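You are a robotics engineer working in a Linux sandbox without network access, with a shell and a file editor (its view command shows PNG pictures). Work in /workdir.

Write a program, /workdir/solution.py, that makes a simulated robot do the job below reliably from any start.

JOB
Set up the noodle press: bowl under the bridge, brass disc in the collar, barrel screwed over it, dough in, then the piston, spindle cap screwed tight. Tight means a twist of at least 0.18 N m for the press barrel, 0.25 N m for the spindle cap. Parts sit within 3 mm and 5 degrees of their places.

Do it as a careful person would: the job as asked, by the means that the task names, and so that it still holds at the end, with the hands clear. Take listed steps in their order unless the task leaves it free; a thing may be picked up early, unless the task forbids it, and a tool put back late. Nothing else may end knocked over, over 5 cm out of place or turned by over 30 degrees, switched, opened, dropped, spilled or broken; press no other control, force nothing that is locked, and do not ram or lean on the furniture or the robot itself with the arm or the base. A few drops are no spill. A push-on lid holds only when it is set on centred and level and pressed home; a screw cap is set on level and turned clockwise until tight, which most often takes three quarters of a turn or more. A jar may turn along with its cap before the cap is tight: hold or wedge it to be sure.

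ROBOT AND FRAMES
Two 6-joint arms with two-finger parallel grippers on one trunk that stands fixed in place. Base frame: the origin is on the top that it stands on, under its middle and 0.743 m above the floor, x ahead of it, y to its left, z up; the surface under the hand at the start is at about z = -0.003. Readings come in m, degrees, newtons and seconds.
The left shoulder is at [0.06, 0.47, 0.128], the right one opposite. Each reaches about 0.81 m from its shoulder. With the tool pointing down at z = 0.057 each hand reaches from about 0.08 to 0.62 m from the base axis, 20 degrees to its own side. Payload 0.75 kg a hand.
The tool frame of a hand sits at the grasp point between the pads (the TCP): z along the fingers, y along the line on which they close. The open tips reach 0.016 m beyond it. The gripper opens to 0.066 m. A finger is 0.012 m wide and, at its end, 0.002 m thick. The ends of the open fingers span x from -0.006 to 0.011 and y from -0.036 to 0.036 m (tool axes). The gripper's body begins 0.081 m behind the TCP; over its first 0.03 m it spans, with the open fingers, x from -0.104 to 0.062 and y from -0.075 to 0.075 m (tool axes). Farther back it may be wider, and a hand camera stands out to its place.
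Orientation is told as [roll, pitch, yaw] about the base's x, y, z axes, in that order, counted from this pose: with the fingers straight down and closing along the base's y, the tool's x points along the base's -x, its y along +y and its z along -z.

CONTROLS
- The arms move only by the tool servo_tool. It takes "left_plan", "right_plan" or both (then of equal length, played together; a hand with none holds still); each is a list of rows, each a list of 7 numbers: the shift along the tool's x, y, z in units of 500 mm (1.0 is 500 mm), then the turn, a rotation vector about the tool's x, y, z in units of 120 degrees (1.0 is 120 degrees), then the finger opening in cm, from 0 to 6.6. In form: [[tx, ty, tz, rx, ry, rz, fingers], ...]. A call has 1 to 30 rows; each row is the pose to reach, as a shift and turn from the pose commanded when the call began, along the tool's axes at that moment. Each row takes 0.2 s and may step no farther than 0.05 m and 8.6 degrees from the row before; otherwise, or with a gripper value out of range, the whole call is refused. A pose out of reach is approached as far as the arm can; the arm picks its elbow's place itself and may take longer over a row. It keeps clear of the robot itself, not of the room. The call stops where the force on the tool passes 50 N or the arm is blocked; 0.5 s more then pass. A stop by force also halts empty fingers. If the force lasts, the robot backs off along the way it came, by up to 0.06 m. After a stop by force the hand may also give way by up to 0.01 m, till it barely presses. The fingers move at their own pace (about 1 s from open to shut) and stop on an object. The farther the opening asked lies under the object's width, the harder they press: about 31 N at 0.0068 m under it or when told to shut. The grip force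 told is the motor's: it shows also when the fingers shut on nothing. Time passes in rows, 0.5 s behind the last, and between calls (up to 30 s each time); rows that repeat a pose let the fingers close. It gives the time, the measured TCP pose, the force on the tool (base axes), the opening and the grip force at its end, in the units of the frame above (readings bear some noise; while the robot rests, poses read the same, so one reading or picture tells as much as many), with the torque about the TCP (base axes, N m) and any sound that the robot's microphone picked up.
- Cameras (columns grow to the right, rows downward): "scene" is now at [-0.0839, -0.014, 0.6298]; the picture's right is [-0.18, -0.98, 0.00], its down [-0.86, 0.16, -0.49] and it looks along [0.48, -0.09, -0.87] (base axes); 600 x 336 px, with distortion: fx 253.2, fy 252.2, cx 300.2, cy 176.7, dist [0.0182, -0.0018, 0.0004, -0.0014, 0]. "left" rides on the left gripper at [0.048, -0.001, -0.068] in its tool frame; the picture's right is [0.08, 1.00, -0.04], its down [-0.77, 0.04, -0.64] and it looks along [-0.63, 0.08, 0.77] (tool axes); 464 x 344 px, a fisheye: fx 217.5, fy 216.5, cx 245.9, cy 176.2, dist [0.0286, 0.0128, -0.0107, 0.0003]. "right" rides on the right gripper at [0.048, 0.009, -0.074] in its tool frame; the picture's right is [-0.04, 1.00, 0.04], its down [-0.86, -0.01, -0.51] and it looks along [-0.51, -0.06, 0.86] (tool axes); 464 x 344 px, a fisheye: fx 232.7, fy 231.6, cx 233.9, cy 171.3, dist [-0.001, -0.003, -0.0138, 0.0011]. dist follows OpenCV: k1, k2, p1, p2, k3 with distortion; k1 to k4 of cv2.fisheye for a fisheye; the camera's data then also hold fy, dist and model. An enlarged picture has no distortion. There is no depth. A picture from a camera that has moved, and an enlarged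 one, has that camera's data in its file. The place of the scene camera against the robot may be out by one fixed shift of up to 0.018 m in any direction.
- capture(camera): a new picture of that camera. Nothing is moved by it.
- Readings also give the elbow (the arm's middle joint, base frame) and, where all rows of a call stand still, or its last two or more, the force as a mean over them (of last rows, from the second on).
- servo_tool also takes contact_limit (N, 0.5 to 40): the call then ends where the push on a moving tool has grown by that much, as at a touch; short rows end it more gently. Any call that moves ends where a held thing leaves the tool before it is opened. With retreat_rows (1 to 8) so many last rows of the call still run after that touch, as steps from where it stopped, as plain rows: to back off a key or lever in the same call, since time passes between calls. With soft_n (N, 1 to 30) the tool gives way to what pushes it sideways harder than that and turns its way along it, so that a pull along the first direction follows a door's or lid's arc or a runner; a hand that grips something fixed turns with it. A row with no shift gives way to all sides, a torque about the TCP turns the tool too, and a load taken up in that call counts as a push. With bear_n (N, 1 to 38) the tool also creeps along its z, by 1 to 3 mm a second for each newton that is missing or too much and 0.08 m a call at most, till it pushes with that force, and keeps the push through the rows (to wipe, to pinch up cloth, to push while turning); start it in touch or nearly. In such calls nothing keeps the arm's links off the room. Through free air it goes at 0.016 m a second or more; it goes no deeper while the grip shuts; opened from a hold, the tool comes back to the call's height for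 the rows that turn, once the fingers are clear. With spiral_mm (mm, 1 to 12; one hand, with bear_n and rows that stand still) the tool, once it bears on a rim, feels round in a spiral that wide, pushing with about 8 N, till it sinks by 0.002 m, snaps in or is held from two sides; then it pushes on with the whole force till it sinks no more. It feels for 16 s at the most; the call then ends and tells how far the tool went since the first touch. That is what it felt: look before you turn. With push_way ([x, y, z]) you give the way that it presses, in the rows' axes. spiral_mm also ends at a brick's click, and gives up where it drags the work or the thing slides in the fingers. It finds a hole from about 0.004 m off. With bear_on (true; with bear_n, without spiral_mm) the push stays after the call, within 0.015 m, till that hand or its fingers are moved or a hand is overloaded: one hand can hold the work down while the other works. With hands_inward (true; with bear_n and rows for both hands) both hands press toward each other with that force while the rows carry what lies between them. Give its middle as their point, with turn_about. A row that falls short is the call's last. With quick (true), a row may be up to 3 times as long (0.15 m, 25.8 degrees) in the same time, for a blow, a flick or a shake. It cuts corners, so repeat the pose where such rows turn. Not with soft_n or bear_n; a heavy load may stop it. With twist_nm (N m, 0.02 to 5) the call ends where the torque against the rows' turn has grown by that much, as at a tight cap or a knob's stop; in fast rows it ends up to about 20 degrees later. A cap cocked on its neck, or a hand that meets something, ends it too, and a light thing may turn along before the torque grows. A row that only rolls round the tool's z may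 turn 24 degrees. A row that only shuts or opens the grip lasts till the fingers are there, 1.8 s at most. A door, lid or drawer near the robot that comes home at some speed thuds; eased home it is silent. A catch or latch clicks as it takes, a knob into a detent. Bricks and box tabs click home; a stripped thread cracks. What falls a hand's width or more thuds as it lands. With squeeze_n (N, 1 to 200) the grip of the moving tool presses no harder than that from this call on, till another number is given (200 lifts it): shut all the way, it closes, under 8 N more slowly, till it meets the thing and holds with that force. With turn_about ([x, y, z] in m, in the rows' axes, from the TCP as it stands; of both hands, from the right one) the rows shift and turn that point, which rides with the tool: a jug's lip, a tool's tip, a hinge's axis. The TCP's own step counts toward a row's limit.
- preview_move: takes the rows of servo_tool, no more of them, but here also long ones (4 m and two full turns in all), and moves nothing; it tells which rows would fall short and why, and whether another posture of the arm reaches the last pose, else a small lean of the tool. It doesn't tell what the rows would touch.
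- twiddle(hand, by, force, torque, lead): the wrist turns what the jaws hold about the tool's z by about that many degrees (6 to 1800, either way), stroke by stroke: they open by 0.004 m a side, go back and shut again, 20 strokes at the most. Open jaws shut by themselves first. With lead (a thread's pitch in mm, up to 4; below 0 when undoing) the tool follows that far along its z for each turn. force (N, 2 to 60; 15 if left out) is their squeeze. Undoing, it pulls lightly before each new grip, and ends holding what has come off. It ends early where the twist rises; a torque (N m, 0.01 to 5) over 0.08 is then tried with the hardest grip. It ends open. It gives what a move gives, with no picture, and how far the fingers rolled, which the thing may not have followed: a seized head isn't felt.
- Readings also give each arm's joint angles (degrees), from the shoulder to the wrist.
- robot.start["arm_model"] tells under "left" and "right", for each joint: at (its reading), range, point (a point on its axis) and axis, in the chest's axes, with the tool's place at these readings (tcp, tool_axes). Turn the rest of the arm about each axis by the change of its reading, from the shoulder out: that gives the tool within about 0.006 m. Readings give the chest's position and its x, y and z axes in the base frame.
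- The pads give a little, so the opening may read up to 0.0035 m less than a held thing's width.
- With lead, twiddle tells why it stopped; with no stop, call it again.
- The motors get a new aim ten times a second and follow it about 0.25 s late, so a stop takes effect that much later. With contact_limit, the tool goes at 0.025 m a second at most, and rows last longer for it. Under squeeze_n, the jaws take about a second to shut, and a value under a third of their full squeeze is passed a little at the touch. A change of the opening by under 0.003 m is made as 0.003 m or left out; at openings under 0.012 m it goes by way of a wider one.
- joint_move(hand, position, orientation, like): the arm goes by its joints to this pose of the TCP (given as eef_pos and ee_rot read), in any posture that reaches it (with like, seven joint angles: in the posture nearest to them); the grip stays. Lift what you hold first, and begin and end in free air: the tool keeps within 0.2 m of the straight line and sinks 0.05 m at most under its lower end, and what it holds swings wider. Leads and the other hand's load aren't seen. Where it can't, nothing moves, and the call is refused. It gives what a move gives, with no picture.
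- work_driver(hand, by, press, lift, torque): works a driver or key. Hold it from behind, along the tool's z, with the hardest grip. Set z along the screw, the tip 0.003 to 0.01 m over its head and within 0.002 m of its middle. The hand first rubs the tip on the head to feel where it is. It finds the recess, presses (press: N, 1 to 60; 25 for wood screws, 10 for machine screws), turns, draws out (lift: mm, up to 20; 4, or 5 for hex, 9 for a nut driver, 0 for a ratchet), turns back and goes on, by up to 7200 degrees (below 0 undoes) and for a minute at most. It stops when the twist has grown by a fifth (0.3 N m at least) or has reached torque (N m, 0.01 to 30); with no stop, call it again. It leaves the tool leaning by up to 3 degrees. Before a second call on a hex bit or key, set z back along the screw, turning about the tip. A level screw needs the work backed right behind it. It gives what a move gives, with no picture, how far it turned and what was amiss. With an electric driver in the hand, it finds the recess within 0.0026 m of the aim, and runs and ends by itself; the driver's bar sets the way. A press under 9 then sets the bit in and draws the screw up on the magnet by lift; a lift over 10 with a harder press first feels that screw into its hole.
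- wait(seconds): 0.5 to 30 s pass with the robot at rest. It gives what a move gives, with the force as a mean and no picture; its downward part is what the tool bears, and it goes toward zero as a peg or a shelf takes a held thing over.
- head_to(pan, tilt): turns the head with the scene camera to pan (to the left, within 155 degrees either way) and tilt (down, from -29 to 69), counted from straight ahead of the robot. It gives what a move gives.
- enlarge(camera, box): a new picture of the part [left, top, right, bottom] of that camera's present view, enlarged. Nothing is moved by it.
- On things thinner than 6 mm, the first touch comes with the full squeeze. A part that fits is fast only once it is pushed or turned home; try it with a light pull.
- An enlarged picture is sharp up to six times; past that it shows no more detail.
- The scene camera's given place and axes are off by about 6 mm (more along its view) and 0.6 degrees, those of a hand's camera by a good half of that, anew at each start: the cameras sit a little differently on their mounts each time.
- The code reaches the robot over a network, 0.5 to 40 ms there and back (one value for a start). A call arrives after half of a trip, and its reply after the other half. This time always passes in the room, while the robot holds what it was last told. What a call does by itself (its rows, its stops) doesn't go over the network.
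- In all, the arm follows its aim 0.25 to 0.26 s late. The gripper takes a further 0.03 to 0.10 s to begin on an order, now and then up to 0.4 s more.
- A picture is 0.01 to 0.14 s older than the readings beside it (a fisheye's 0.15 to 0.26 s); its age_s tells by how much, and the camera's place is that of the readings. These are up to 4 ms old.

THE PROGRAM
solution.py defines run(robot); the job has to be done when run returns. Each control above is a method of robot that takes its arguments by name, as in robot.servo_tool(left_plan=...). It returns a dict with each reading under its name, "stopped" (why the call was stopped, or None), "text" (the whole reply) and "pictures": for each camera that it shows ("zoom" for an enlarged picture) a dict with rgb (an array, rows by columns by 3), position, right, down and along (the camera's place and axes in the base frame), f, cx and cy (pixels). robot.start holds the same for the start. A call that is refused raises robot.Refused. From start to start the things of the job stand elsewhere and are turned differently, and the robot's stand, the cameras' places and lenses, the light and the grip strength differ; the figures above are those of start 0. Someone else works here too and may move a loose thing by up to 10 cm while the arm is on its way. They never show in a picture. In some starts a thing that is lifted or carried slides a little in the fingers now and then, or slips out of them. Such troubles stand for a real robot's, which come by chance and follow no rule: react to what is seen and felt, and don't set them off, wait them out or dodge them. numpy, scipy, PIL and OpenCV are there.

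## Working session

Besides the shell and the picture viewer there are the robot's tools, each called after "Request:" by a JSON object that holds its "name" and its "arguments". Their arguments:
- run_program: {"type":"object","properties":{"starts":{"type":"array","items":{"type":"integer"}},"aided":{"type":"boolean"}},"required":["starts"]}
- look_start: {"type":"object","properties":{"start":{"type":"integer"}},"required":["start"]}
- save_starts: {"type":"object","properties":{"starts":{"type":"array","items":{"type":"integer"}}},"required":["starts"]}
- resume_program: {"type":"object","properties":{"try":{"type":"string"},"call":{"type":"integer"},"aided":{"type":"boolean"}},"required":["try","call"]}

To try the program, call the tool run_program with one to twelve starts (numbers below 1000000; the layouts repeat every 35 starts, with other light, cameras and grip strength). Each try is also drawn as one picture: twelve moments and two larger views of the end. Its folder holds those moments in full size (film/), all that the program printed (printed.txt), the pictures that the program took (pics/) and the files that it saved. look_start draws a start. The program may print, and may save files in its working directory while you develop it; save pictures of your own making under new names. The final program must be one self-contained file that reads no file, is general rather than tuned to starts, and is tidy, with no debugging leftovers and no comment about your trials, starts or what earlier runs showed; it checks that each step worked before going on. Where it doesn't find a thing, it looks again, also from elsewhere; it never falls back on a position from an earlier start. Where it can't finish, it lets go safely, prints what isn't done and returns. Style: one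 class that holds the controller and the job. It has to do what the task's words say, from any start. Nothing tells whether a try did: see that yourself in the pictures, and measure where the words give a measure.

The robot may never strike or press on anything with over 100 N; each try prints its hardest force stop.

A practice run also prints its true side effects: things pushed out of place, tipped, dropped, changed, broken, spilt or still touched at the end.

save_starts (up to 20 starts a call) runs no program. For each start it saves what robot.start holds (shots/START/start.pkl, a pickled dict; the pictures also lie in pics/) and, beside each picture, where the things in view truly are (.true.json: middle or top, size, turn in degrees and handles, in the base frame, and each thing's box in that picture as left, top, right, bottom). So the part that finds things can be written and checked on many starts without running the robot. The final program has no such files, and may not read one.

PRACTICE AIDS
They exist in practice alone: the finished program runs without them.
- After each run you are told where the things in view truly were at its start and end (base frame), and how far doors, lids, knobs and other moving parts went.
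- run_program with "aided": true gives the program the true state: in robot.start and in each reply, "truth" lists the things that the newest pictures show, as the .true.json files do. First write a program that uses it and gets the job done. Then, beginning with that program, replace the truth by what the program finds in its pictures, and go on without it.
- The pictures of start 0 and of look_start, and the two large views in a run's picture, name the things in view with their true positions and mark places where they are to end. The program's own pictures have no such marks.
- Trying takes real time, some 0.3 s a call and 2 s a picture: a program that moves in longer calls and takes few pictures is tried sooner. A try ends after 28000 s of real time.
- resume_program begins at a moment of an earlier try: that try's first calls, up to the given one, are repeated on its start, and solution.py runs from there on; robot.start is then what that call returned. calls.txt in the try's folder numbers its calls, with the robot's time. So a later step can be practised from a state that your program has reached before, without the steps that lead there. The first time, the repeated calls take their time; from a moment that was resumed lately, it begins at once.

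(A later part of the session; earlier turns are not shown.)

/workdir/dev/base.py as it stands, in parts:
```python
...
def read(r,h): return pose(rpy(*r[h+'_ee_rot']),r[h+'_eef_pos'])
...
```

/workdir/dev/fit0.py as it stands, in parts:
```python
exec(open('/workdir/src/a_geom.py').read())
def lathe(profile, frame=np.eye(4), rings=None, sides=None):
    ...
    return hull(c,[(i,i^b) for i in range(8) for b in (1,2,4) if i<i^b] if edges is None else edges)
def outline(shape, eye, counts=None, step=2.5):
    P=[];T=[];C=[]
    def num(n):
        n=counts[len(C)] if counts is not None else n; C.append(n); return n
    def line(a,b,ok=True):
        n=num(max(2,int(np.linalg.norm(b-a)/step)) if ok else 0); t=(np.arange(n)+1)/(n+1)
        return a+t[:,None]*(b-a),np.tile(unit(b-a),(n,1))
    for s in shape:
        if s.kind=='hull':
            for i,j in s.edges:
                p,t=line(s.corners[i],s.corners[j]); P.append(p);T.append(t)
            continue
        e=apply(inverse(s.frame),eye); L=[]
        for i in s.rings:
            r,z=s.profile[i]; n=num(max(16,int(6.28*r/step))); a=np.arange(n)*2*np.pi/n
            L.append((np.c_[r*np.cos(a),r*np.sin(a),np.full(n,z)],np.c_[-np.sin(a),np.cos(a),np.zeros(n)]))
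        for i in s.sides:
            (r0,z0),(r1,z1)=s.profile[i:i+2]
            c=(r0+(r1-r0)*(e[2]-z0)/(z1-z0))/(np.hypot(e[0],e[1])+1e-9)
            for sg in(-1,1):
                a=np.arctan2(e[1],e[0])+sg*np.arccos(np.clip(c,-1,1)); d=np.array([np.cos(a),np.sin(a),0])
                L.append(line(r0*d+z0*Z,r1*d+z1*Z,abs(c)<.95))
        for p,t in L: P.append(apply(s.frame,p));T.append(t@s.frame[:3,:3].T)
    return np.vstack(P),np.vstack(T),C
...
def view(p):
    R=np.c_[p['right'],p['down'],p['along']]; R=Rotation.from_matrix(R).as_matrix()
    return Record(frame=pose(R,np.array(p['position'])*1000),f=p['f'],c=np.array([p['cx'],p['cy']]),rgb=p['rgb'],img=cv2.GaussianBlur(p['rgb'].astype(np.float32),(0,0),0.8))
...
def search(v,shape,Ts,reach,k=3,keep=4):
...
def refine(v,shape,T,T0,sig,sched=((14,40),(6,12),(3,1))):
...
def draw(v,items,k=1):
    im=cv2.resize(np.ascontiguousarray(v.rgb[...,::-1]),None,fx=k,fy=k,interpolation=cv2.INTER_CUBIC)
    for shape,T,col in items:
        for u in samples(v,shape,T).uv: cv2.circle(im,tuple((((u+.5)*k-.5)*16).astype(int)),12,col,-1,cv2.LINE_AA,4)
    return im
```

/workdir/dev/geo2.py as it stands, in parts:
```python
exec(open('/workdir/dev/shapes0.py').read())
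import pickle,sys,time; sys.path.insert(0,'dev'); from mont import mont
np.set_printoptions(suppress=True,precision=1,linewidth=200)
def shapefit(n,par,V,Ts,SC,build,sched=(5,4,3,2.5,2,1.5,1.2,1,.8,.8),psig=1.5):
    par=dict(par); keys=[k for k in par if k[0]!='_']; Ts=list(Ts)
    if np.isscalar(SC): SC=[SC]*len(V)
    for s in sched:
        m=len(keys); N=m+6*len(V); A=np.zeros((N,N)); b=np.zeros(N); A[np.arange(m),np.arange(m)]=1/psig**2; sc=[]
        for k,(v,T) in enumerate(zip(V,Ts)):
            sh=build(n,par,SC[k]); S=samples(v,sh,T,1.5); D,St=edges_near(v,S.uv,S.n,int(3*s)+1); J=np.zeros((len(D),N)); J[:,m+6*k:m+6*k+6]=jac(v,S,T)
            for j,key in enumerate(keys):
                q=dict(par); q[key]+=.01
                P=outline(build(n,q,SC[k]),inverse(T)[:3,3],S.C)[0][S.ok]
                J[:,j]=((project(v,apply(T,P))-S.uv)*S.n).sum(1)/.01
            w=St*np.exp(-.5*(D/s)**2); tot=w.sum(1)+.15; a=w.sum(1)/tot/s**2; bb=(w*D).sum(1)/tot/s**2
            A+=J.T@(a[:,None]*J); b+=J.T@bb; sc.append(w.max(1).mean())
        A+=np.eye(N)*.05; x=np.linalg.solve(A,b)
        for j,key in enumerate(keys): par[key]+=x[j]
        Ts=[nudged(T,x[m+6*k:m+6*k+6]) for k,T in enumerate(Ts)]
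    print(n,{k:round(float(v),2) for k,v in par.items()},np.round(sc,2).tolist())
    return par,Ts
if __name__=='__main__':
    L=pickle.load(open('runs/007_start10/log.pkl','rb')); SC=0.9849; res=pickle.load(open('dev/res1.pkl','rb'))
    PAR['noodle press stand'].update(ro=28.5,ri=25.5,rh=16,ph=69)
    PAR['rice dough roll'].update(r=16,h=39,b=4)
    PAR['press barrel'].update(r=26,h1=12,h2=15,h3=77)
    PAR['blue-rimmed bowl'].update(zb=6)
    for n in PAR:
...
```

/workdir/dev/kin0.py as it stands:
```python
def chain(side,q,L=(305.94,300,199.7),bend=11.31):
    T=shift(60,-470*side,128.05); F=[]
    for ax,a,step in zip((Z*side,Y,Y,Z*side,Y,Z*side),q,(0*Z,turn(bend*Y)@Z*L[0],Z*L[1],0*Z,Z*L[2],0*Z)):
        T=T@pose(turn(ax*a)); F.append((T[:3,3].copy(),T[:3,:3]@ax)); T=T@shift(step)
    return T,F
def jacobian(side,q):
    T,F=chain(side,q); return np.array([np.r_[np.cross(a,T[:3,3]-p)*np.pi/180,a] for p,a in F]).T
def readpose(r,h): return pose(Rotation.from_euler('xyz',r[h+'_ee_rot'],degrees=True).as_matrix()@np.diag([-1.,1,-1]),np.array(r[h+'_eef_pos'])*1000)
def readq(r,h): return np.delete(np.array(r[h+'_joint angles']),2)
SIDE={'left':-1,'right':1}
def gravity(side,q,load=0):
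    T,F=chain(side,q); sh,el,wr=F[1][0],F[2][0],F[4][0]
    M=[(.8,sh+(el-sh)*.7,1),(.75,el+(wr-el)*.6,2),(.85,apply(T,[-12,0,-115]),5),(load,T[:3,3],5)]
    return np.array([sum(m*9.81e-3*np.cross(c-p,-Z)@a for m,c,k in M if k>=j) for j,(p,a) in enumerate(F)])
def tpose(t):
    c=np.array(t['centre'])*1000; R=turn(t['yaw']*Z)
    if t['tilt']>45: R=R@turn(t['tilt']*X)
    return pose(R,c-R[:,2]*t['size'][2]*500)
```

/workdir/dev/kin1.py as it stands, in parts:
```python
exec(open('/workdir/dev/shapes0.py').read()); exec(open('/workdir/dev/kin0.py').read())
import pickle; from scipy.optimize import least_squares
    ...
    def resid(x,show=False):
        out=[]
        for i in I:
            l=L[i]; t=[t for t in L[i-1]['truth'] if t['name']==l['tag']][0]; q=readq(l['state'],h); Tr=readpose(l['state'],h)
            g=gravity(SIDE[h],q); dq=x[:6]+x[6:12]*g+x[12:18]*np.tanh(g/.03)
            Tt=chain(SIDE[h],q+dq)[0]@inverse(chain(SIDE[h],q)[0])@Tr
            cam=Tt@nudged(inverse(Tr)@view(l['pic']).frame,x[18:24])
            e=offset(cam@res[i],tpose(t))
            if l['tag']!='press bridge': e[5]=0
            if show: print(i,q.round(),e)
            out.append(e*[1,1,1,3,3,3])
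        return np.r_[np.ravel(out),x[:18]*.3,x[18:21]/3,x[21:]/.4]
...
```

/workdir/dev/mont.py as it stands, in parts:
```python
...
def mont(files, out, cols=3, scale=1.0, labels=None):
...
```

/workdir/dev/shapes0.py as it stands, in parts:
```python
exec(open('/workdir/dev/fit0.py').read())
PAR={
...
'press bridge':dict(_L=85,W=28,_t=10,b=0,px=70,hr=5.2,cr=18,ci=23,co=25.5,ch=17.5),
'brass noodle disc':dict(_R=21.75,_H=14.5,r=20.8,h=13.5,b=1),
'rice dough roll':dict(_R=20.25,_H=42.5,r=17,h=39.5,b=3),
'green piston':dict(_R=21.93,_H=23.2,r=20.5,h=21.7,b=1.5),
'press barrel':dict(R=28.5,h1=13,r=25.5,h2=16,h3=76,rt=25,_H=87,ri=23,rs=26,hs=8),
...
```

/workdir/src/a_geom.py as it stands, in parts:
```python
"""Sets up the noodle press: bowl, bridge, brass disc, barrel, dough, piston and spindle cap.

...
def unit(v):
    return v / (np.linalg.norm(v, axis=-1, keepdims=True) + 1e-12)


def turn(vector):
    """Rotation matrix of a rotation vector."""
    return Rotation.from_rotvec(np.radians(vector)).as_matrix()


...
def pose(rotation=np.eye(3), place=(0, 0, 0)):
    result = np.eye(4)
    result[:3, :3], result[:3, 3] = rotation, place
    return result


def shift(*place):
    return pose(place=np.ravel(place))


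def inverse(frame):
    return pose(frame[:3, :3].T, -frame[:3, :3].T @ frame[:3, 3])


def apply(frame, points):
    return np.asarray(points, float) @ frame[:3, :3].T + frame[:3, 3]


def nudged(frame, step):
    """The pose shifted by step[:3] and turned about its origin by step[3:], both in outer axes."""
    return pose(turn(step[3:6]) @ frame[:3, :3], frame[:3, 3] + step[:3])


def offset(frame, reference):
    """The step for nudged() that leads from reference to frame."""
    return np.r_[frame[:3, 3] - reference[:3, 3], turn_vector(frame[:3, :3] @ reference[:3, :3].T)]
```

View /workdir/view/a.png

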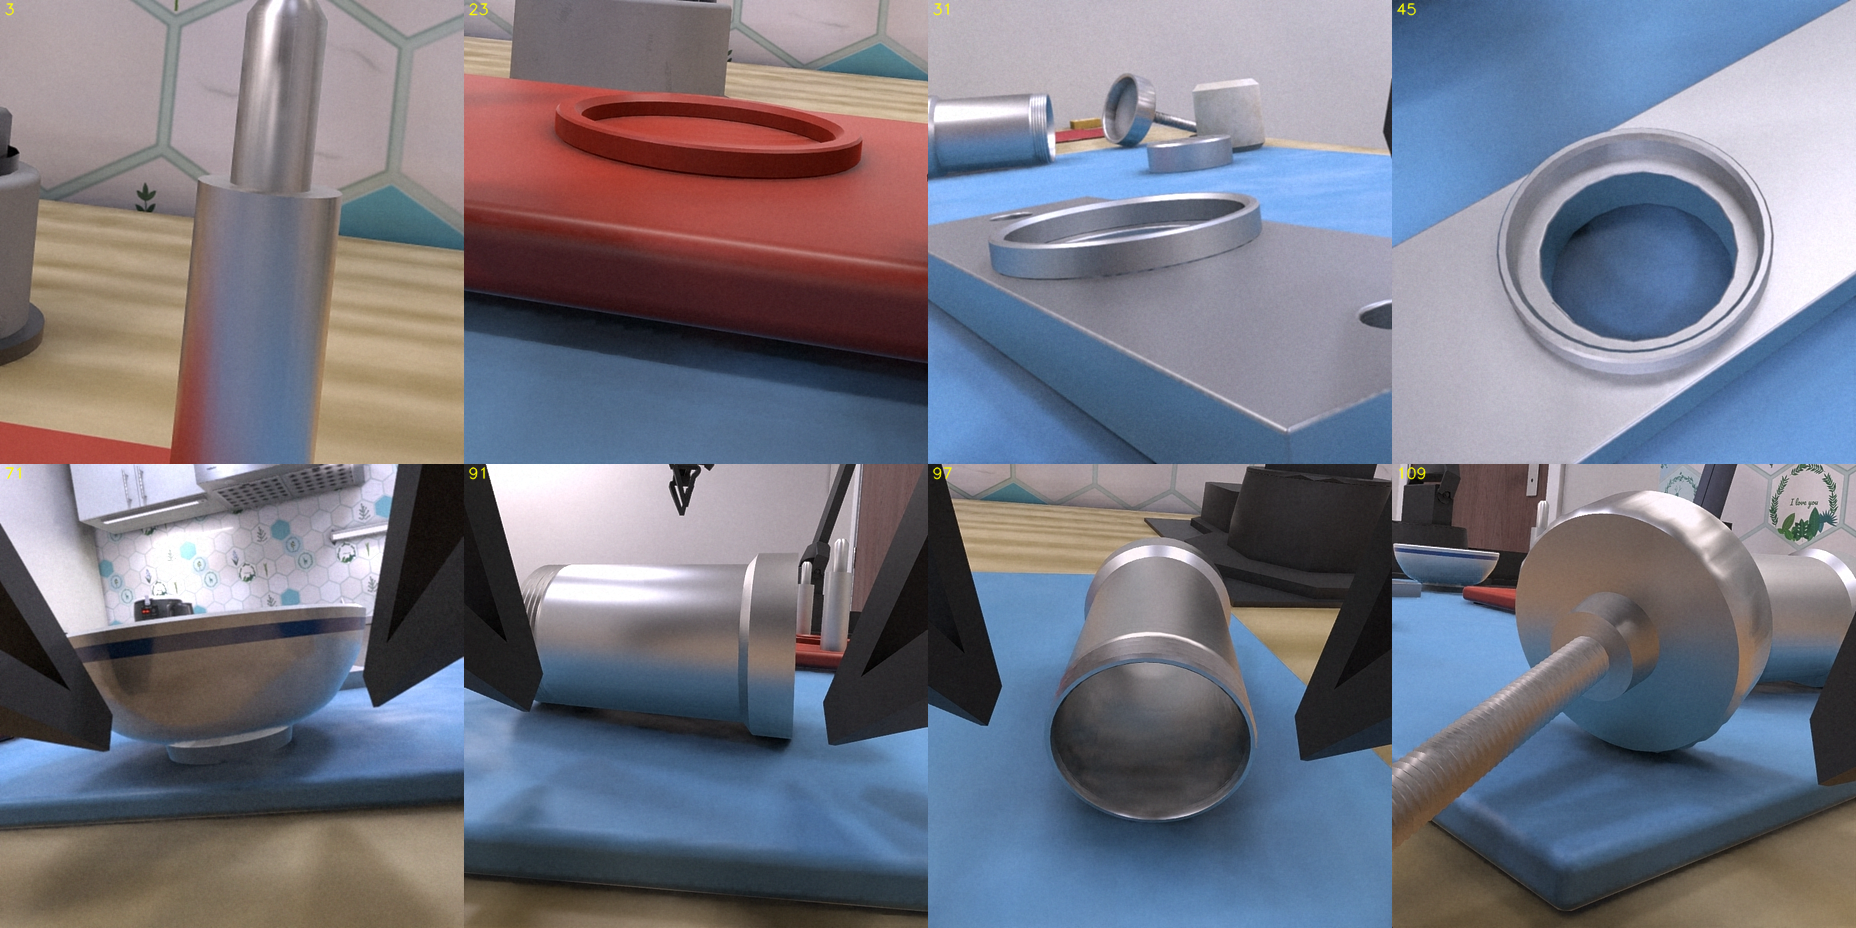

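View /workdir/view/b.png

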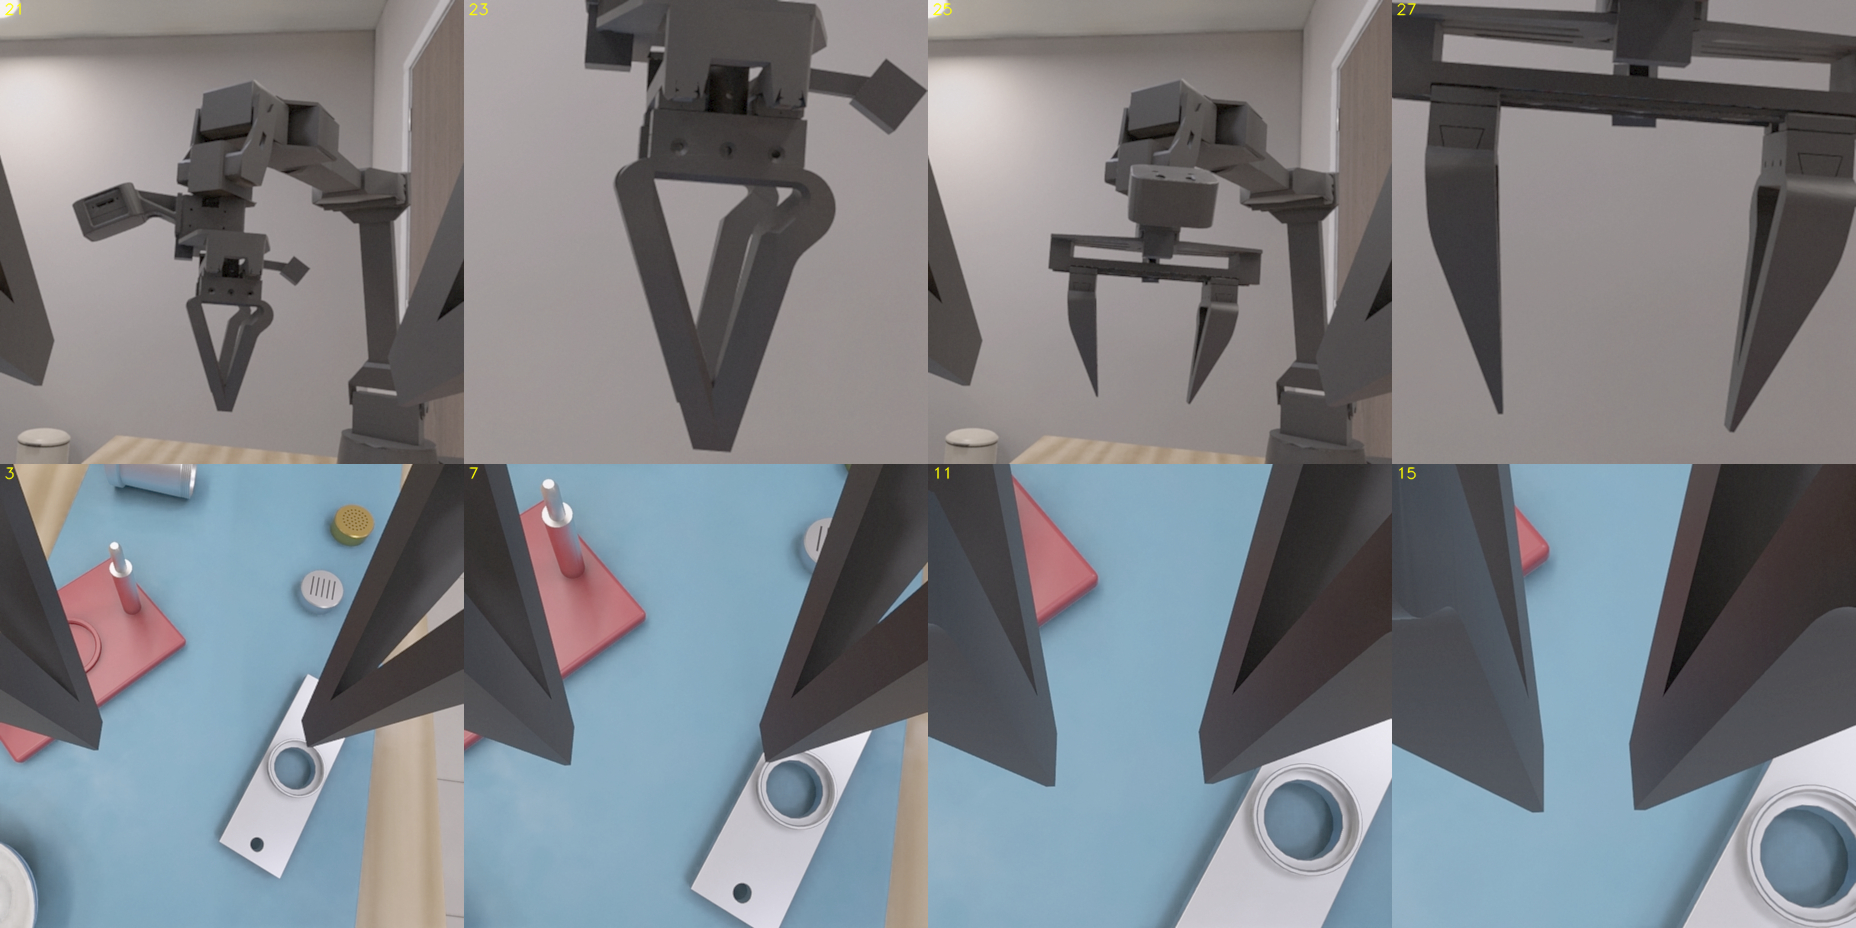

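```bash
cd /workdir; python3 - <<'E'
s=open('src/a_geom.py').read()
s=s.replace("    return Rotation.from_rotvec(np.radians(vector)).as_matrix()","    return cv2.Rodrigues(np.radians(vector, dtype=float))[0]")
open('src/a_geom.py','w').write(s)
E
cat > src/b_solids.py <<'E'
# ---------------------------------------------------------------- solids

def lathe(profile, rings, sides=(), frame=np.eye(4)):
    """Surface of revolution of (radius, height) points.

    rings are the points that show as circles, sides the segments whose silhouettes show.
    """
    return Record(profile=np.array(profile, float), rings=rings, sides=sides, frame=frame, planes=None)


def hull(corners, drawn=True):
    """Convex solid; its sharp edges and its silhouette show."""
    corners = np.array(corners, float)
    faces = ConvexHull(corners)
    normals = faces.equations[:, :3]
    edges = [(*corners[np.intersect1d(faces.simplices[i], faces.simplices[j])], normals[i], normals[j])
             for i, others in enumerate(faces.neighbors) for j in others
             if drawn and i < j and normals[i] @ normals[j] < 0.999]
    return Record(corners=corners, planes=np.unique(faces.equations.round(6), axis=0),
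                  edges=[edge for edge in edges if np.linalg.norm(edge[0] - edge[1]) > 6])


def box(xs, ys, zs, drawn=True):
    return hull(list(itertools.product(xs, ys, zs)), drawn)


def rounded_box(half_length, half_width, height, radius):
    arc = np.radians([15, 45, 75])
    return hull([(i * (half_length - radius + radius * c), j * (half_width - radius + radius * c),
                  height / 2 + k * (height / 2 - radius + radius * s))
                 for c, s in zip(np.cos(arc), np.sin(arc)) for i, j, k in itertools.product((-1, 1), repeat=3)])


def circle(radius, height, count):
    """Points on a circle about z, with their tangents."""
    a = np.arange(count) * 2 * np.pi / count
    return (np.c_[radius * np.cos(a), radius * np.sin(a), np.full(count, height)],
            np.c_[-np.sin(a), np.cos(a), np.zeros(count)])


def segment(a, b, spacing):
    """Points between a and b, with their tangents."""
    count = max(2, int(np.linalg.norm(b - a) / spacing))
    return a + np.outer(np.arange(1, count + 1) / (count + 1), b - a), np.tile(unit(b - a), (count, 1))


def outline(shape, eye, spacing):
    """Points and tangents on the edges that a list of solids shows to an eye."""
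    curves = []
    for solid in shape:
        if solid.planes is not None:
            curves += [segment(a, b, spacing) for a, b, one, other in solid.edges
                       if one @ other < 0.5 or (one @ (eye - a)) * (other @ (eye - a)) < 0]
            continue
        local = [circle(r, z, max(10, int(2 * np.pi * r / spacing))) for r, z in solid.profile[list(solid.rings)]]
        ex, ey, ez = apply(inverse(solid.frame), eye)
        for i in solid.sides:
            (r0, z0), (r1, z1) = solid.profile[i:i + 2]
            cosine = (r0 + (r1 - r0) * (ez - z0) / (z1 - z0)) / (np.hypot(ex, ey) + 1e-9)
            if abs(cosine) < 0.95:
                for a in np.arctan2(ey, ex) + np.arccos(cosine) * np.array([-1, 1]):
                    out = np.array([np.cos(a), np.sin(a), 0])
                    local.append(segment(r0 * out + z0 * Z, r1 * out + z1 * Z, spacing))
        curves += [(apply(solid.frame, p), t @ solid.frame[:3, :3].T) for p, t in local]
    points, tangents = (np.vstack(c) for c in zip(*curves))
    shown = ~hidden(shape, points, eye)
    return points[shown], tangents[shown]


def hidden(shape, points, eye, margin=-0.35):
    """Which points the solids hide from the eye; convex solids are grown by the margin."""
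    result = np.zeros(len(points), bool)
    for solid in shape:
        if solid.planes is not None:
            slope = (eye - points) @ solid.planes[:, :3].T + 1e-9
            t = (margin - points @ solid.planes[:, :3].T - solid.planes[:, 3]) / slope
            result |= np.where(slope < 0, t, 0).max(1, initial=0) < np.where(slope > 0, t, 1).min(1, initial=1)
            continue
        start = apply(inverse(solid.frame), points)
        ray = apply(inverse(solid.frame), eye) - start
        length = np.linalg.norm(ray, axis=1, keepdims=True)
        (px, py, pz), (dx, dy, dz) = start.T[..., None], (ray / length).T[..., None]
        (r0, z0), (r1, z1) = solid.profile[:-1].T, solid.profile[1:].T
        z1 = np.where(z1 == z0, z0 + 0.01, z1)
        slope = (r1 - r0) / (z1 - z0)
        radius = r0 + slope * (pz - z0)
        a = dx ** 2 + dy ** 2 - (slope * dz) ** 2 + 1e-12
        b = px * dx + py * dy - radius * slope * dz
        root = b * b - a * (px ** 2 + py ** 2 - radius ** 2)
        for sign in (-1, 1):
            t = (sign * np.sqrt(root.clip(0)) - b) / a
            z = pz + t * dz
            result |= ((root > 0) & (t > 1) & (t < length) & ((z - z0) * (z - z1) < 0)).any(1)
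    return result


E
cat > dev/shapes1.py <<'E'
exec(open('/workdir/dev/fit0.py').read()); exec(open('/workdir/dev/kin0.py').read()); exec(open('/workdir/src/b_solids.py').read().replace('def outline','def outline1').replace("shown = ~hidden(shape, points, eye)","shown=slice(None)"))
import pickle,sys,time; sys.path.insert(0,'/workdir/dev'); from mont import mont
np.set_printoptions(suppress=True,precision=2,linewidth=200)
_c,_s=circle,segment; CNT=Record(l=[],fix=None)
def circle(r,z,n):
    n=CNT.fix[len(CNT.l)] if CNT.fix else n; CNT.l.append(n); return _c(r,z,n)
def segment(a,b,sp):
    n=CNT.fix[len(CNT.l)] if CNT.fix else max(2,int(np.linalg.norm(b-a)/sp)); CNT.l.append(n)
    return a+np.outer(np.arange(1,n+1)/(n+1),b-a),np.tile(unit(b-a),(n,1))
def outline(shape,eye,counts=None,step=2.5):
    CNT.l=[];CNT.fix=counts; P,T=outline1(shape,eye,step); return P,T,CNT.l
_h=hull
def hull(c,drawn=True):
    h=_h(c,drawn); ix=lambda p:int(np.argmin(np.linalg.norm(h.corners-p,axis=1))); h.edges.sort(key=lambda e:(ix(e[0]),ix(e[1]))); return h
PAR={
'noodle press stand':dict(_L=91.8,W=60,t=12,_rr=2.5,ro=28.3,ri=25,rb=24,rh=15.5,px=71.7,pr=8.4,ph=67,qr=4.6,qh=87.5,tr=2.7,_H=90.9),
'blue-rimmed bowl':dict(_R=53,_H=43.2,ri=50.5,rb=19.2,zb=5.4,r1=52.2,z1=39.8,r2=51.4,z2=36,r3=48.5,r4=41,r5=31,rf=22),
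'press bridge':dict(_L=85,W=27.9,t=12,b=0,px=71.7,hr=5.5,cr=18.2,ci=23.5,co=25,_ch=17.5,cb=22.7,cz=16),
'brass noodle disc':dict(_R=21.75,_H=14.5,r=20.8,h=13.5,b=.6),
'rice dough roll':dict(_R=20.25,_H=42.5,r=16.4,h=38.6,b=3.8),
'green piston':dict(_R=21.93,_H=23.2,r=20.5,h=21.6,b=1),
'press barrel':dict(R=28.3,h1=11.6,r=25,h2=14.5,_h3=77,rt=24.7,_H=87,ri=23.5,rs=26,hs=7,rb=22.4,rs2=25.3),
'spindle cap':dict(R=28,h=16.7,rb=9.4,hb=27.2,rs=4.3,hs=90.8,rh=7.6,_H=104.5,br=4.1,bl=40.5,bz=97.7,ri=26,hi=12,ri2=25.3)}
def build(n,p,sc=1):
    p=Record(**{k.strip('_'):v*sc for k,v in p.items()})
    if n=='noodle press stand':
        return [rounded_box(p.L,p.W,p.t,p.rr),lathe([(p.ro,p.t),(p.ro,p.rh),(p.ri,p.rh),(p.rb,p.t)],[0,1,2,3])]+[lathe([(p.pr,p.t),(p.pr,p.ph),(p.qr,p.ph),(p.qr,p.qh),(p.tr,p.H),(0,p.H)],[1,2,4],[0,2],shift(s*p.px,0,0)) for s in(-1,1)]
    if n=='blue-rimmed bowl':
        return [lathe([(0,0),(p.rf,0),(p.rf,5*sc),(p.r5,8*sc),(p.r4,15*sc),(p.r3,26*sc),(p.r2,p.z2),(p.r1,p.z1),(p.R,p.H),(p.ri,p.H),(p.r3-3,26*sc),(p.r4-3,16*sc),(p.rb,p.zb),(0,p.zb)],[1,6,7,8,9,12],[1,2,3,4,5])]
    if n=='press bridge':
        return [box((-p.L,p.L),(-p.W,p.W),(p.b,p.t)),lathe([(p.co,p.t),(p.co,p.ch),(p.ci,p.ch),(p.cb,p.cz),(p.cb,p.t),(p.cr,p.t)],[0,1,2,3,4,5],[0])]+[lathe([(p.hr,p.t)],[0],[],shift(s*p.px,0,0)) for s in(-1,1)]
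    if n=='press barrel':
        return [lathe([(p.rs,0),(p.R,0),(p.R,p.h1),(p.r,p.h2),(p.r,p.h3),(p.rt,p.H),(p.ri,p.H),(p.rb,p.H-2),(p.rb,p.hs),(p.rs2,p.hs),(p.rs2,1),(p.rs,0)],[0,1,2,3,5,6,8,9],[1,3])]
    if n=='spindle cap':
        return [lathe([(0,p.hi),(p.ri2,p.hi),(p.ri,0),(p.R,0),(p.R,p.h),(p.rb,p.h),(p.rb,p.hb),(p.rs,p.hb),(p.rs,p.hs),(p.rh,p.hs),(p.rh,p.H),(0,p.H)],[1,2,3,4,5,6,9,10],[3,5,7,9]),lathe([(0,-p.bl),(p.br,-p.bl),(p.br,p.bl),(0,p.bl)],[1,2],[1],pose(turn(90*Y),p.bz*Z))]
    return [lathe([(0,0),(p.r,0),(p.R,p.b),(p.R,p.h),(p.r,p.H),(0,p.H)],[2,3,4],[2])]
src=open('/workdir/dev/geo2.py').read(); exec(src[src.index('def shapefit'):src.index("if __name__")].replace("np.round(sc,2).tolist()","len(sc),np.round(np.mean(sc),3)").replace("P=outline(build(n,q,SC[k]),inverse(T)[:3,3],S.C)[0][S.ok]","P=outline(B[key,SC[k]],inverse(T)[:3,3],S.C+[2]*9)[0]\n                if len(P)!=len(S.ok): continue\n                P=P[S.ok]").replace("        m=len(keys);","        B={(key,c):build(n,{**par,key:par[key]+.01},c) for key in keys for c in set(SC)}\n        m=len(keys);"))
E
cat > dev/geo3.py <<'E'
exec(open('/workdir/dev/shapes1.py').read())
from scipy.optimize import least_squares
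O=[]
for run,SC in(('007_start10',.9849),('008_start27',1.0265),('008_start11',.9588)):
    L=pickle.load(open(f'runs/{run}/log.pkl','rb')); TT={}
    for i,l in enumerate(L):
        TT.update({t['name']:t for t in l['truth']})
        if l['tag'] not in PAR: continue
        v=view(l['pic']); Tw=tpose(TT[l['tag']]); o=Record(run=run,i=i,n=l['tag'],v=v,Tw=Tw,SC=SC,h=l['cam'],T0=inverse(v.frame)@Tw)
        if o.h!='scene': o.q=readq(l['state'],o.h); o.Tr=readpose(l['state'],o.h); o.g=gravity(SIDE[o.h],o.q); o.J=jacobian(SIDE[o.h],o.q)
        sh=build(o.n,PAR[o.n],SC)
        try: o.T,o.s=max([refine(v,sh,T,o.T0,[15,15,15,3,3,3]) for T in search(v,sh,[shift(unit(o.T0[:3,3])*d)@o.T0 for d in(-10,-5,0,5,10)],18,k=4,keep=2)],key=lambda a:a[1])
        except Exception as e: continue
        O.append(o)
def pred(o,x):
    Tt=nudged(o.Tr,o.J@(x[:6]+x[6:12]*o.g+x[12:18]*np.tanh(o.g/.03)))
    return Tt@nudged(inverse(o.Tr)@o.v.frame,x[18:24])
for rep in range(3):
    for run in {o.run for o in O}:
        for h in SIDE:
            I=[o for o in O if o.run==run and o.h==h]
            def resid(x):
                E=np.array([offset(pred(o,x)@o.T,o.Tw)*[1,1,1,2,2,2*(o.n=='press bridge')]*(.2 if o.n in('spindle cap','press barrel') else 1) for o in I if o.s>.4])
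                return np.r_[E.ravel(),x[:18]*.5,x[18:21]/3,x[21:]/.4]
            x=least_squares(resid,np.zeros(24),loss='soft_l1').x
            for o in I:
                T0=inverse(pred(o,x))@o.Tw; sh=build(o.n,PAR[o.n],o.SC)
                o.T,o.s=max([refine(o.v,sh,T,T0,[2,2,2,1,1,1] if o.n not in('spindle cap','press barrel') else [4,4,4,4,4,4]) for T in(T0,o.T)],key=lambda a:a[1])
            if rep==2: print(run,h,x.round(2))
    for n in PAR:
        I=[o for o in O if o.n==n and o.s>.3]
        PAR[n],Ts=shapefit(n,PAR[n],[o.v for o in I],[o.T for o in I],[o.SC for o in I],build,sched=(3,2,1.5,1.2,1) if rep<2 else (1.5,1.2,1,1))
        for o,T in zip(I,Ts): o.T=T
for o in O: del o.v
pickle.dump((PAR,O),open('dev/res3.pkl','wb'))
E
time python3 dev/geo3.py | tail -14
```

```text
008_start27 left [ 0.99  0.12 -0.09 -1.83 -1.51 -0.31 -0.   -0.02  0.15  0.3  -0.61 -0.01  0.    0.12 -0.09 -0.08  0.16 -0.17  1.47  0.85  0.64 -0.2   0.18  0.01]
008_start27 right [-0.66 -0.12  0.07  1.59 -0.03 -2.59 -0.    0.01  0.02  0.06 -0.01  0.01 -0.   -0.12  0.07 -0.01 -0.02  0.49 -2.93 -1.09  0.53  0.    0.15 -0.06]
007_start10 left [-0.66 -0.24  0.27  1.66 -0.65 -2.76  0.   -0.01  0.08  0.31 -0.38  0.   -0.   -0.24  0.27 -0.03  0.1   0.01  0.6  -2.19  0.01  0.04 -0.15  0.1 ]
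007_start10 right [ 0.45 -1.31  0.77  0.23 -1.58 -0.31  0.    0.1  -0.25  0.54  0.47  0.01 -0.    0.02  0.77  0.12  0.03  0.49 -1.51  2.59 -0.91 -0.06  0.02 -0.06]
008_start11 left [-0.79  0.2  -0.19  0.85  2.   -0.53  0.   -0.02 -0.13  0.43  0.33 -0.   -0.    0.2  -0.19 -0.22 -0.09 -0.   -0.06 -0.31 -3.04  0.24  0.2   0.02]
008_start11 right [ 0.18  0.11 -0.06 -1.23  0.19 -0.37 -0.    0.    0.02 -0.32 -0.44 -0.    0.    0.11 -0.06 -0.14 -0.09 -0.13  2.37 -2.36 -2.89  0.23 -0.32  0.01]
noodle press stand {'_L': 91.8, 'W': 59.61, 't': 13.02, '_rr': 2.5, 'ro': 29.49, 'ri': 25.35, 'rb': 25.31, 'rh': 16.77, 'px': 71.89, 'pr': 8.66, 'ph': 67.74, 'qr': 4.81, 'qh': 87.5, 'tr': 2.87, '_H': 90.9} 33 0.794
blue-rimmed bowl {'_R': 53.0, '_H': 43.2, 'ri': 51.35, 'rb': 19.19, 'zb': 5.45, 'r1': 52.41, 'z1': 40.23, 'r2': 51.52, 'z2': 36.35, 'r3': 47.61, 'r4': 40.31, 'r5': 28.5, 'rf': 21.8} 25 0.693
press bridge {'_L': 85.0, 'W': 27.78, 't': 11.54, 'b': 0.2, 'px': 71.62, 'hr': 5.66, 'cr': 18.4, 'ci': 23.42, 'co': 24.68, '_ch': 17.5, 'cb': 22.54, 'cz': 16.46} 48 0.788
brass noodle disc {'_R': 21.75, '_H': 14.5, 'r': 20.85, 'h': 13.4, 'b': 0.71} 22 0.852
rice dough roll {'_R': 20.25, '_H': 42.5, 'r': 16.39, 'h': 38.6, 'b': 3.79} 8 0.906
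green piston {'_R': 21.93, '_H': 23.2, 'r': 20.52, 'h': 21.63, 'b': 0.15} 20 0.801
press barrel {'R': 28.45, 'h1': 11.66, 'r': 25.07, 'h2': 14.55, '_h3': 77.0, 'rt': 24.54, '_H': 87.0, 'ri': 23.48, 'rs': 26.17, 'hs': 7.09, 'rb': 22.64, 'rs2': 26.3} 26 0.777
spindle cap {'R': 28.12, 'h': 16.67, 'rb': 9.8, 'hb': 27.31, 'rs': 4.48, 'hs': 90.86, 'rh': 7.62, '_H': 104.5, 'br': 4.15, 'bl': 40.45, 'bz': 97.71, 'ri': 26.0, 'hi': 10.62, 'ri2': 25.05} 48 0.672
real	1m25.308s
user	1m55.470s
sys	0m0.919s
```

```bash
cd /workdir; cat > dev/geo4.py <<'E'
exec(open('/workdir/dev/shapes1.py').read())
PAR,O=pickle.load(open('dev/res3.pkl','rb')); LL={r:pickle.load(open(f'runs/{r}/log.pkl','rb')) for r in {o.run for o in O}}
ims=[];lab=[]
def best(n,k):
    I=sorted([o for o in O if o.n==n and o.h!='scene' and o.run=='008_start27'],key=lambda o:o.i); return [o for o in I if o.i in k]
for o in [o for o in O if o.run=='008_start27' and o.i in(23,71,109)]+[o for o in O if o.run=='008_start11' and o.n=='spindle cap'][2:5]:
    im=draw(view(LL[o.run][o.i]['pic']),[(build(o.n,PAR[o.n],o.SC),o.T,(0,255,0))],1.3); ims.append(im[::-1,::-1]); lab.append('%d %.2f'%(o.i,o.s))
mont(ims,'view/a.png',3,1,lab)
E
python3 dev/geo4.py; cat > dev/mv.py <<'E'
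exec(open('/workdir/src/a_geom.py').read()); exec(open('/workdir/dev/kin0.py').read())
import pickle
np.set_printoptions(suppress=True,precision=2,linewidth=200)
for run in('008_start27','008_start11','009_start0'):
    M=pickle.load(open(f'runs/{run}/moves.pkl','rb'))
    for h in SIDE:
        m=[a for a in M if a['h']==h]
        if len(m)<20: continue
        e=np.array([a['qc']-a['q'] for a in m]); d=np.array([a['q']-a['q0'] for a in m])
        tau=np.array([jacobian(SIDE[h],a['q']).T@np.r_[np.array(a['F'])*.18/np.pi,a['M']] for a in m])
        g=np.array([gravity(SIDE[h],a['q']) for a in m])
        print(run,h)
        for j in range(6):
            ok=(np.abs(d[:,j])>.5)&(np.abs(e).max(1)<4); s=np.sign(d[ok,j]); A=np.c_[s,s*np.abs(g[ok,j]),g[ok,j]]; x=np.linalg.lstsq(np.r_[A,np.eye(3)*.1],np.r_[e[ok,j],0,0,0])[0]
            ok2=np.abs(e).max(1)<4; k=-(tau[ok2,j]@e[ok2,j])/(e[ok2,j]@e[ok2,j])
            print('  ',j,'lead,lead/Nm,bias/Nm',x,'res %.2f'%(e[ok,j]-A@x).std(),'k Nm/deg %.2f'%k,'res %.2f'%(tau[ok2,j]+k*e[ok2,j]).std())
for a in M[-24:]: print(a['q']-a['q0'],a['qc']-a['q'])
E
python3 dev/mv.py
```

```text
008_start27 left
   0 lead,lead/Nm,bias/Nm [0.06 0.   0.  ] res 0.27 k Nm/deg -0.03 res 0.46
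   1 lead,lead/Nm,bias/Nm [ 0.22  0.08 -0.07] res 0.36 k Nm/deg 0.92 res 0.92
   2 lead,lead/Nm,bias/Nm [0.12 0.09 0.02] res 0.57 k Nm/deg 1.16 res 1.25
   3 lead,lead/Nm,bias/Nm [ 0.25 -0.01  0.45] res 0.44 k Nm/deg 0.01 res 0.25
   4 lead,lead/Nm,bias/Nm [ 0.31 -0.16  0.55] res 0.34 k Nm/deg -0.06 res 0.86
   5 lead,lead/Nm,bias/Nm [ 0.22 -0.28 -1.74] res 0.48 k Nm/deg 0.03 res 0.05
008_start27 right
   0 lead,lead/Nm,bias/Nm [-0.08  0.    0.  ] res 0.38 k Nm/deg 0.04 res 0.42
   1 lead,lead/Nm,bias/Nm [ 0.13  0.07 -0.04] res 0.45 k Nm/deg 0.55 res 0.79
   2 lead,lead/Nm,bias/Nm [ 0.43  0.03 -0.04] res 0.73 k Nm/deg 0.79 res 1.19
   3 lead,lead/Nm,bias/Nm [0.1  0.21 1.04] res 0.45 k Nm/deg -0.02 res 0.24
   4 lead,lead/Nm,bias/Nm [0.25 0.42 0.08] res 0.41 k Nm/deg -0.19 res 0.96
   5 lead,lead/Nm,bias/Nm [ 0.15 -0.15  1.13] res 0.59 k Nm/deg 0.01 res 0.03
008_start11 left
   0 lead,lead/Nm,bias/Nm [-0.  0.  0.] res 0.26 k Nm/deg 0.22 res 0.46
   1 lead,lead/Nm,bias/Nm [ 0.25  0.07 -0.06] res 0.29 k Nm/deg 1.04 res 0.88
   2 lead,lead/Nm,bias/Nm [ 0.24  0.06 -0.03] res 0.34 k Nm/deg 1.68 res 1.04
   3 lead,lead/Nm,bias/Nm [ 0.24 -0.03  0.95] res 0.52 k Nm/deg 0.07 res 0.29
   4 lead,lead/Nm,bias/Nm [0.24 0.   0.28] res 0.23 k Nm/deg 0.14 res 0.81
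   5 lead,lead/Nm,bias/Nm [0.2  1.47 0.83] res 0.53 k Nm/deg 0.03 res 0.05
008_start11 right
   0 lead,lead/Nm,bias/Nm [-0.09  0.    0.  ] res 0.33 k Nm/deg 0.07 res 0.40
   1 lead,lead/Nm,bias/Nm [ 0.24  0.05 -0.02] res 0.30 k Nm/deg 0.92 res 0.83
   2 lead,lead/Nm,bias/Nm [ 0.22  0.08 -0.1 ] res 0.34 k Nm/deg 1.18 res 1.18
   3 lead,lead/Nm,bias/Nm [0.14 0.22 0.65] res 0.43 k Nm/deg -0.05 res 0.25
   4 lead,lead/Nm,bias/Nm [ 0.26 -0.09  0.23] res 0.28 k Nm/deg 0.04 res 0.99
   5 lead,lead/Nm,bias/Nm [ 0.1  -1.12  2.05] res 0.45 k Nm/deg -0.00 res 0.03
009_start0 right
   0 lead,lead/Nm,bias/Nm [0.13 0.   0.  ] res 0.10 k Nm/deg 0.21 res 0.25
   1 lead,lead/Nm,bias/Nm [-0.12  0.03  0.03] res 0.14 k Nm/deg 0.20 res 0.67
   2 lead,lead/Nm,bias/Nm [ 0.55 -0.09  0.02] res 0.20 k Nm/deg 3.63 res 1.25
   3 lead,lead/Nm,bias/Nm [ 0.25 -1.06  0.18] res 0.13 k Nm/deg 0.19 res 0.12
   4 lead,lead/Nm,bias/Nm [ 0.28 -1.05  0.72] res 0.25 k Nm/deg 2.19 res 0.91
   5 lead,lead/Nm,bias/Nm [ 0.1  -0.14 -1.31] res 0.14 k Nm/deg 0.03 res 0.02
[ 1.59  0.92  0.01 -1.03  0.73  0.83] [ 0.13  0.22  0.67 -0.15 -0.27 -0.14]
[-0.93  0.1   0.46  0.26 -0.92 -0.54] [-0.23  0.31  0.51  0.29 -0.54 -0.26]
[-0.39  0.01  1.47 -0.24 -0.38 -0.4 ] [-0.27 -0.28  0.26  0.03  0.17 -0.11]
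[ 1.24 -0.03  0.11 -1.96  0.23  0.6 ] [ 0.07  0.41  0.58 -0.21 -0.01 -0.03]
[ 0.98  0.02  1.23 -1.47 -0.37  0.98] [ 0.09  0.08  0.63 -0.06 -0.3  -0.08]
[ 0.1   0.61  0.14 -0.55 -0.34 -0.82] [ 0.04  0.47  0.62 -0.15 -0.34 -0.35]
[-0.95  0.32  1.    0.75 -1.33  1.33] [-0.29  0.47  0.03  0.39  0.24  0.01]
[-0.54  0.82 -0.05 -0.21  0.44  0.86] [-0.04  0.43 -0.23 -0.13  0.05  0.18]
[ 0.06  0.05 -0.83 -1.54  0.67  1.05] [ 0.06  0.09 -0.33  0.   -0.12  0.11]
[-0.04 -0.01 -0.07 -1.04 -0.58  0.57] [-0.06 -0.44  0.35 -0.24 -0.25  0.16]
[-2.19 -0.08  0.19 -0.16 -0.25  0.26] [-0.13 -0.17 -0.25  0.03 -0.07  0.1 ]
[0.32 0.08 0.13 0.73 0.84 1.23] [ 0.25 -0.63  0.62  0.02 -0.07  0.03]
[ 0.36 -0.03  0.16 -0.4   0.02  0.02] [ 0.12 -0.48  0.47 -0.   -0.13 -0.22]
[-0.1  -0.02  0.15 -0.19 -0.45 -0.12] [-0.21 -0.42  0.21 -0.12  0.01 -0.01]
[-0.04  0.04 -0.07  0.08  0.11  0.34] [-0.07 -0.26  0.28  0.12  0.32 -0.01]
[-0.61 -0.02  0.06  0.17  0.58  0.  ] [-0.16 -0.06  0.29  0.07 -0.15  0.1 ]
[ 0.02 -0.01 -0.1  -0.02 -0.09  0.24] [-0.09 -0.11 -0.01  0.06 -0.3   0.19]
[-0.03 -0.05 -0.01 -0.11 -0.21  0.01] [-0.15 -0.05 -0.18  0.01 -0.09 -0.27]
[-0.05 -0.   -0.28 -0.34  0.31 -0.34] [-0.01 -0.06 -0.15 -0.37 -0.24 -0.01]
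[-0.04 -0.01  0.04 -0.37 -0.21 -0.07] [-0.13 -0.09  0.19 -0.01 -0.01 -0.39]
[ 0.36  0.06  0.1  -0.12  0.11 -0.03] [ 0.   -0.01  0.31  0.12  0.16 -0.25]
[ 0.21 -0.1   0.16  0.33 -0.06 -0.33] [-0.02  0.07 -0.15  0.1  -0.36  0.01]
[ 0.02  0.02 -0.03  0.04 -0.08  0.02] [-0.09 -0.11  0.01 -0.   -0.42  0.15]
[ 0.    0.08 -0.06 -0.12 -0.5   0.08] [-0.24  0.02  0.14 -0.03 -0.5  -0.32]
```

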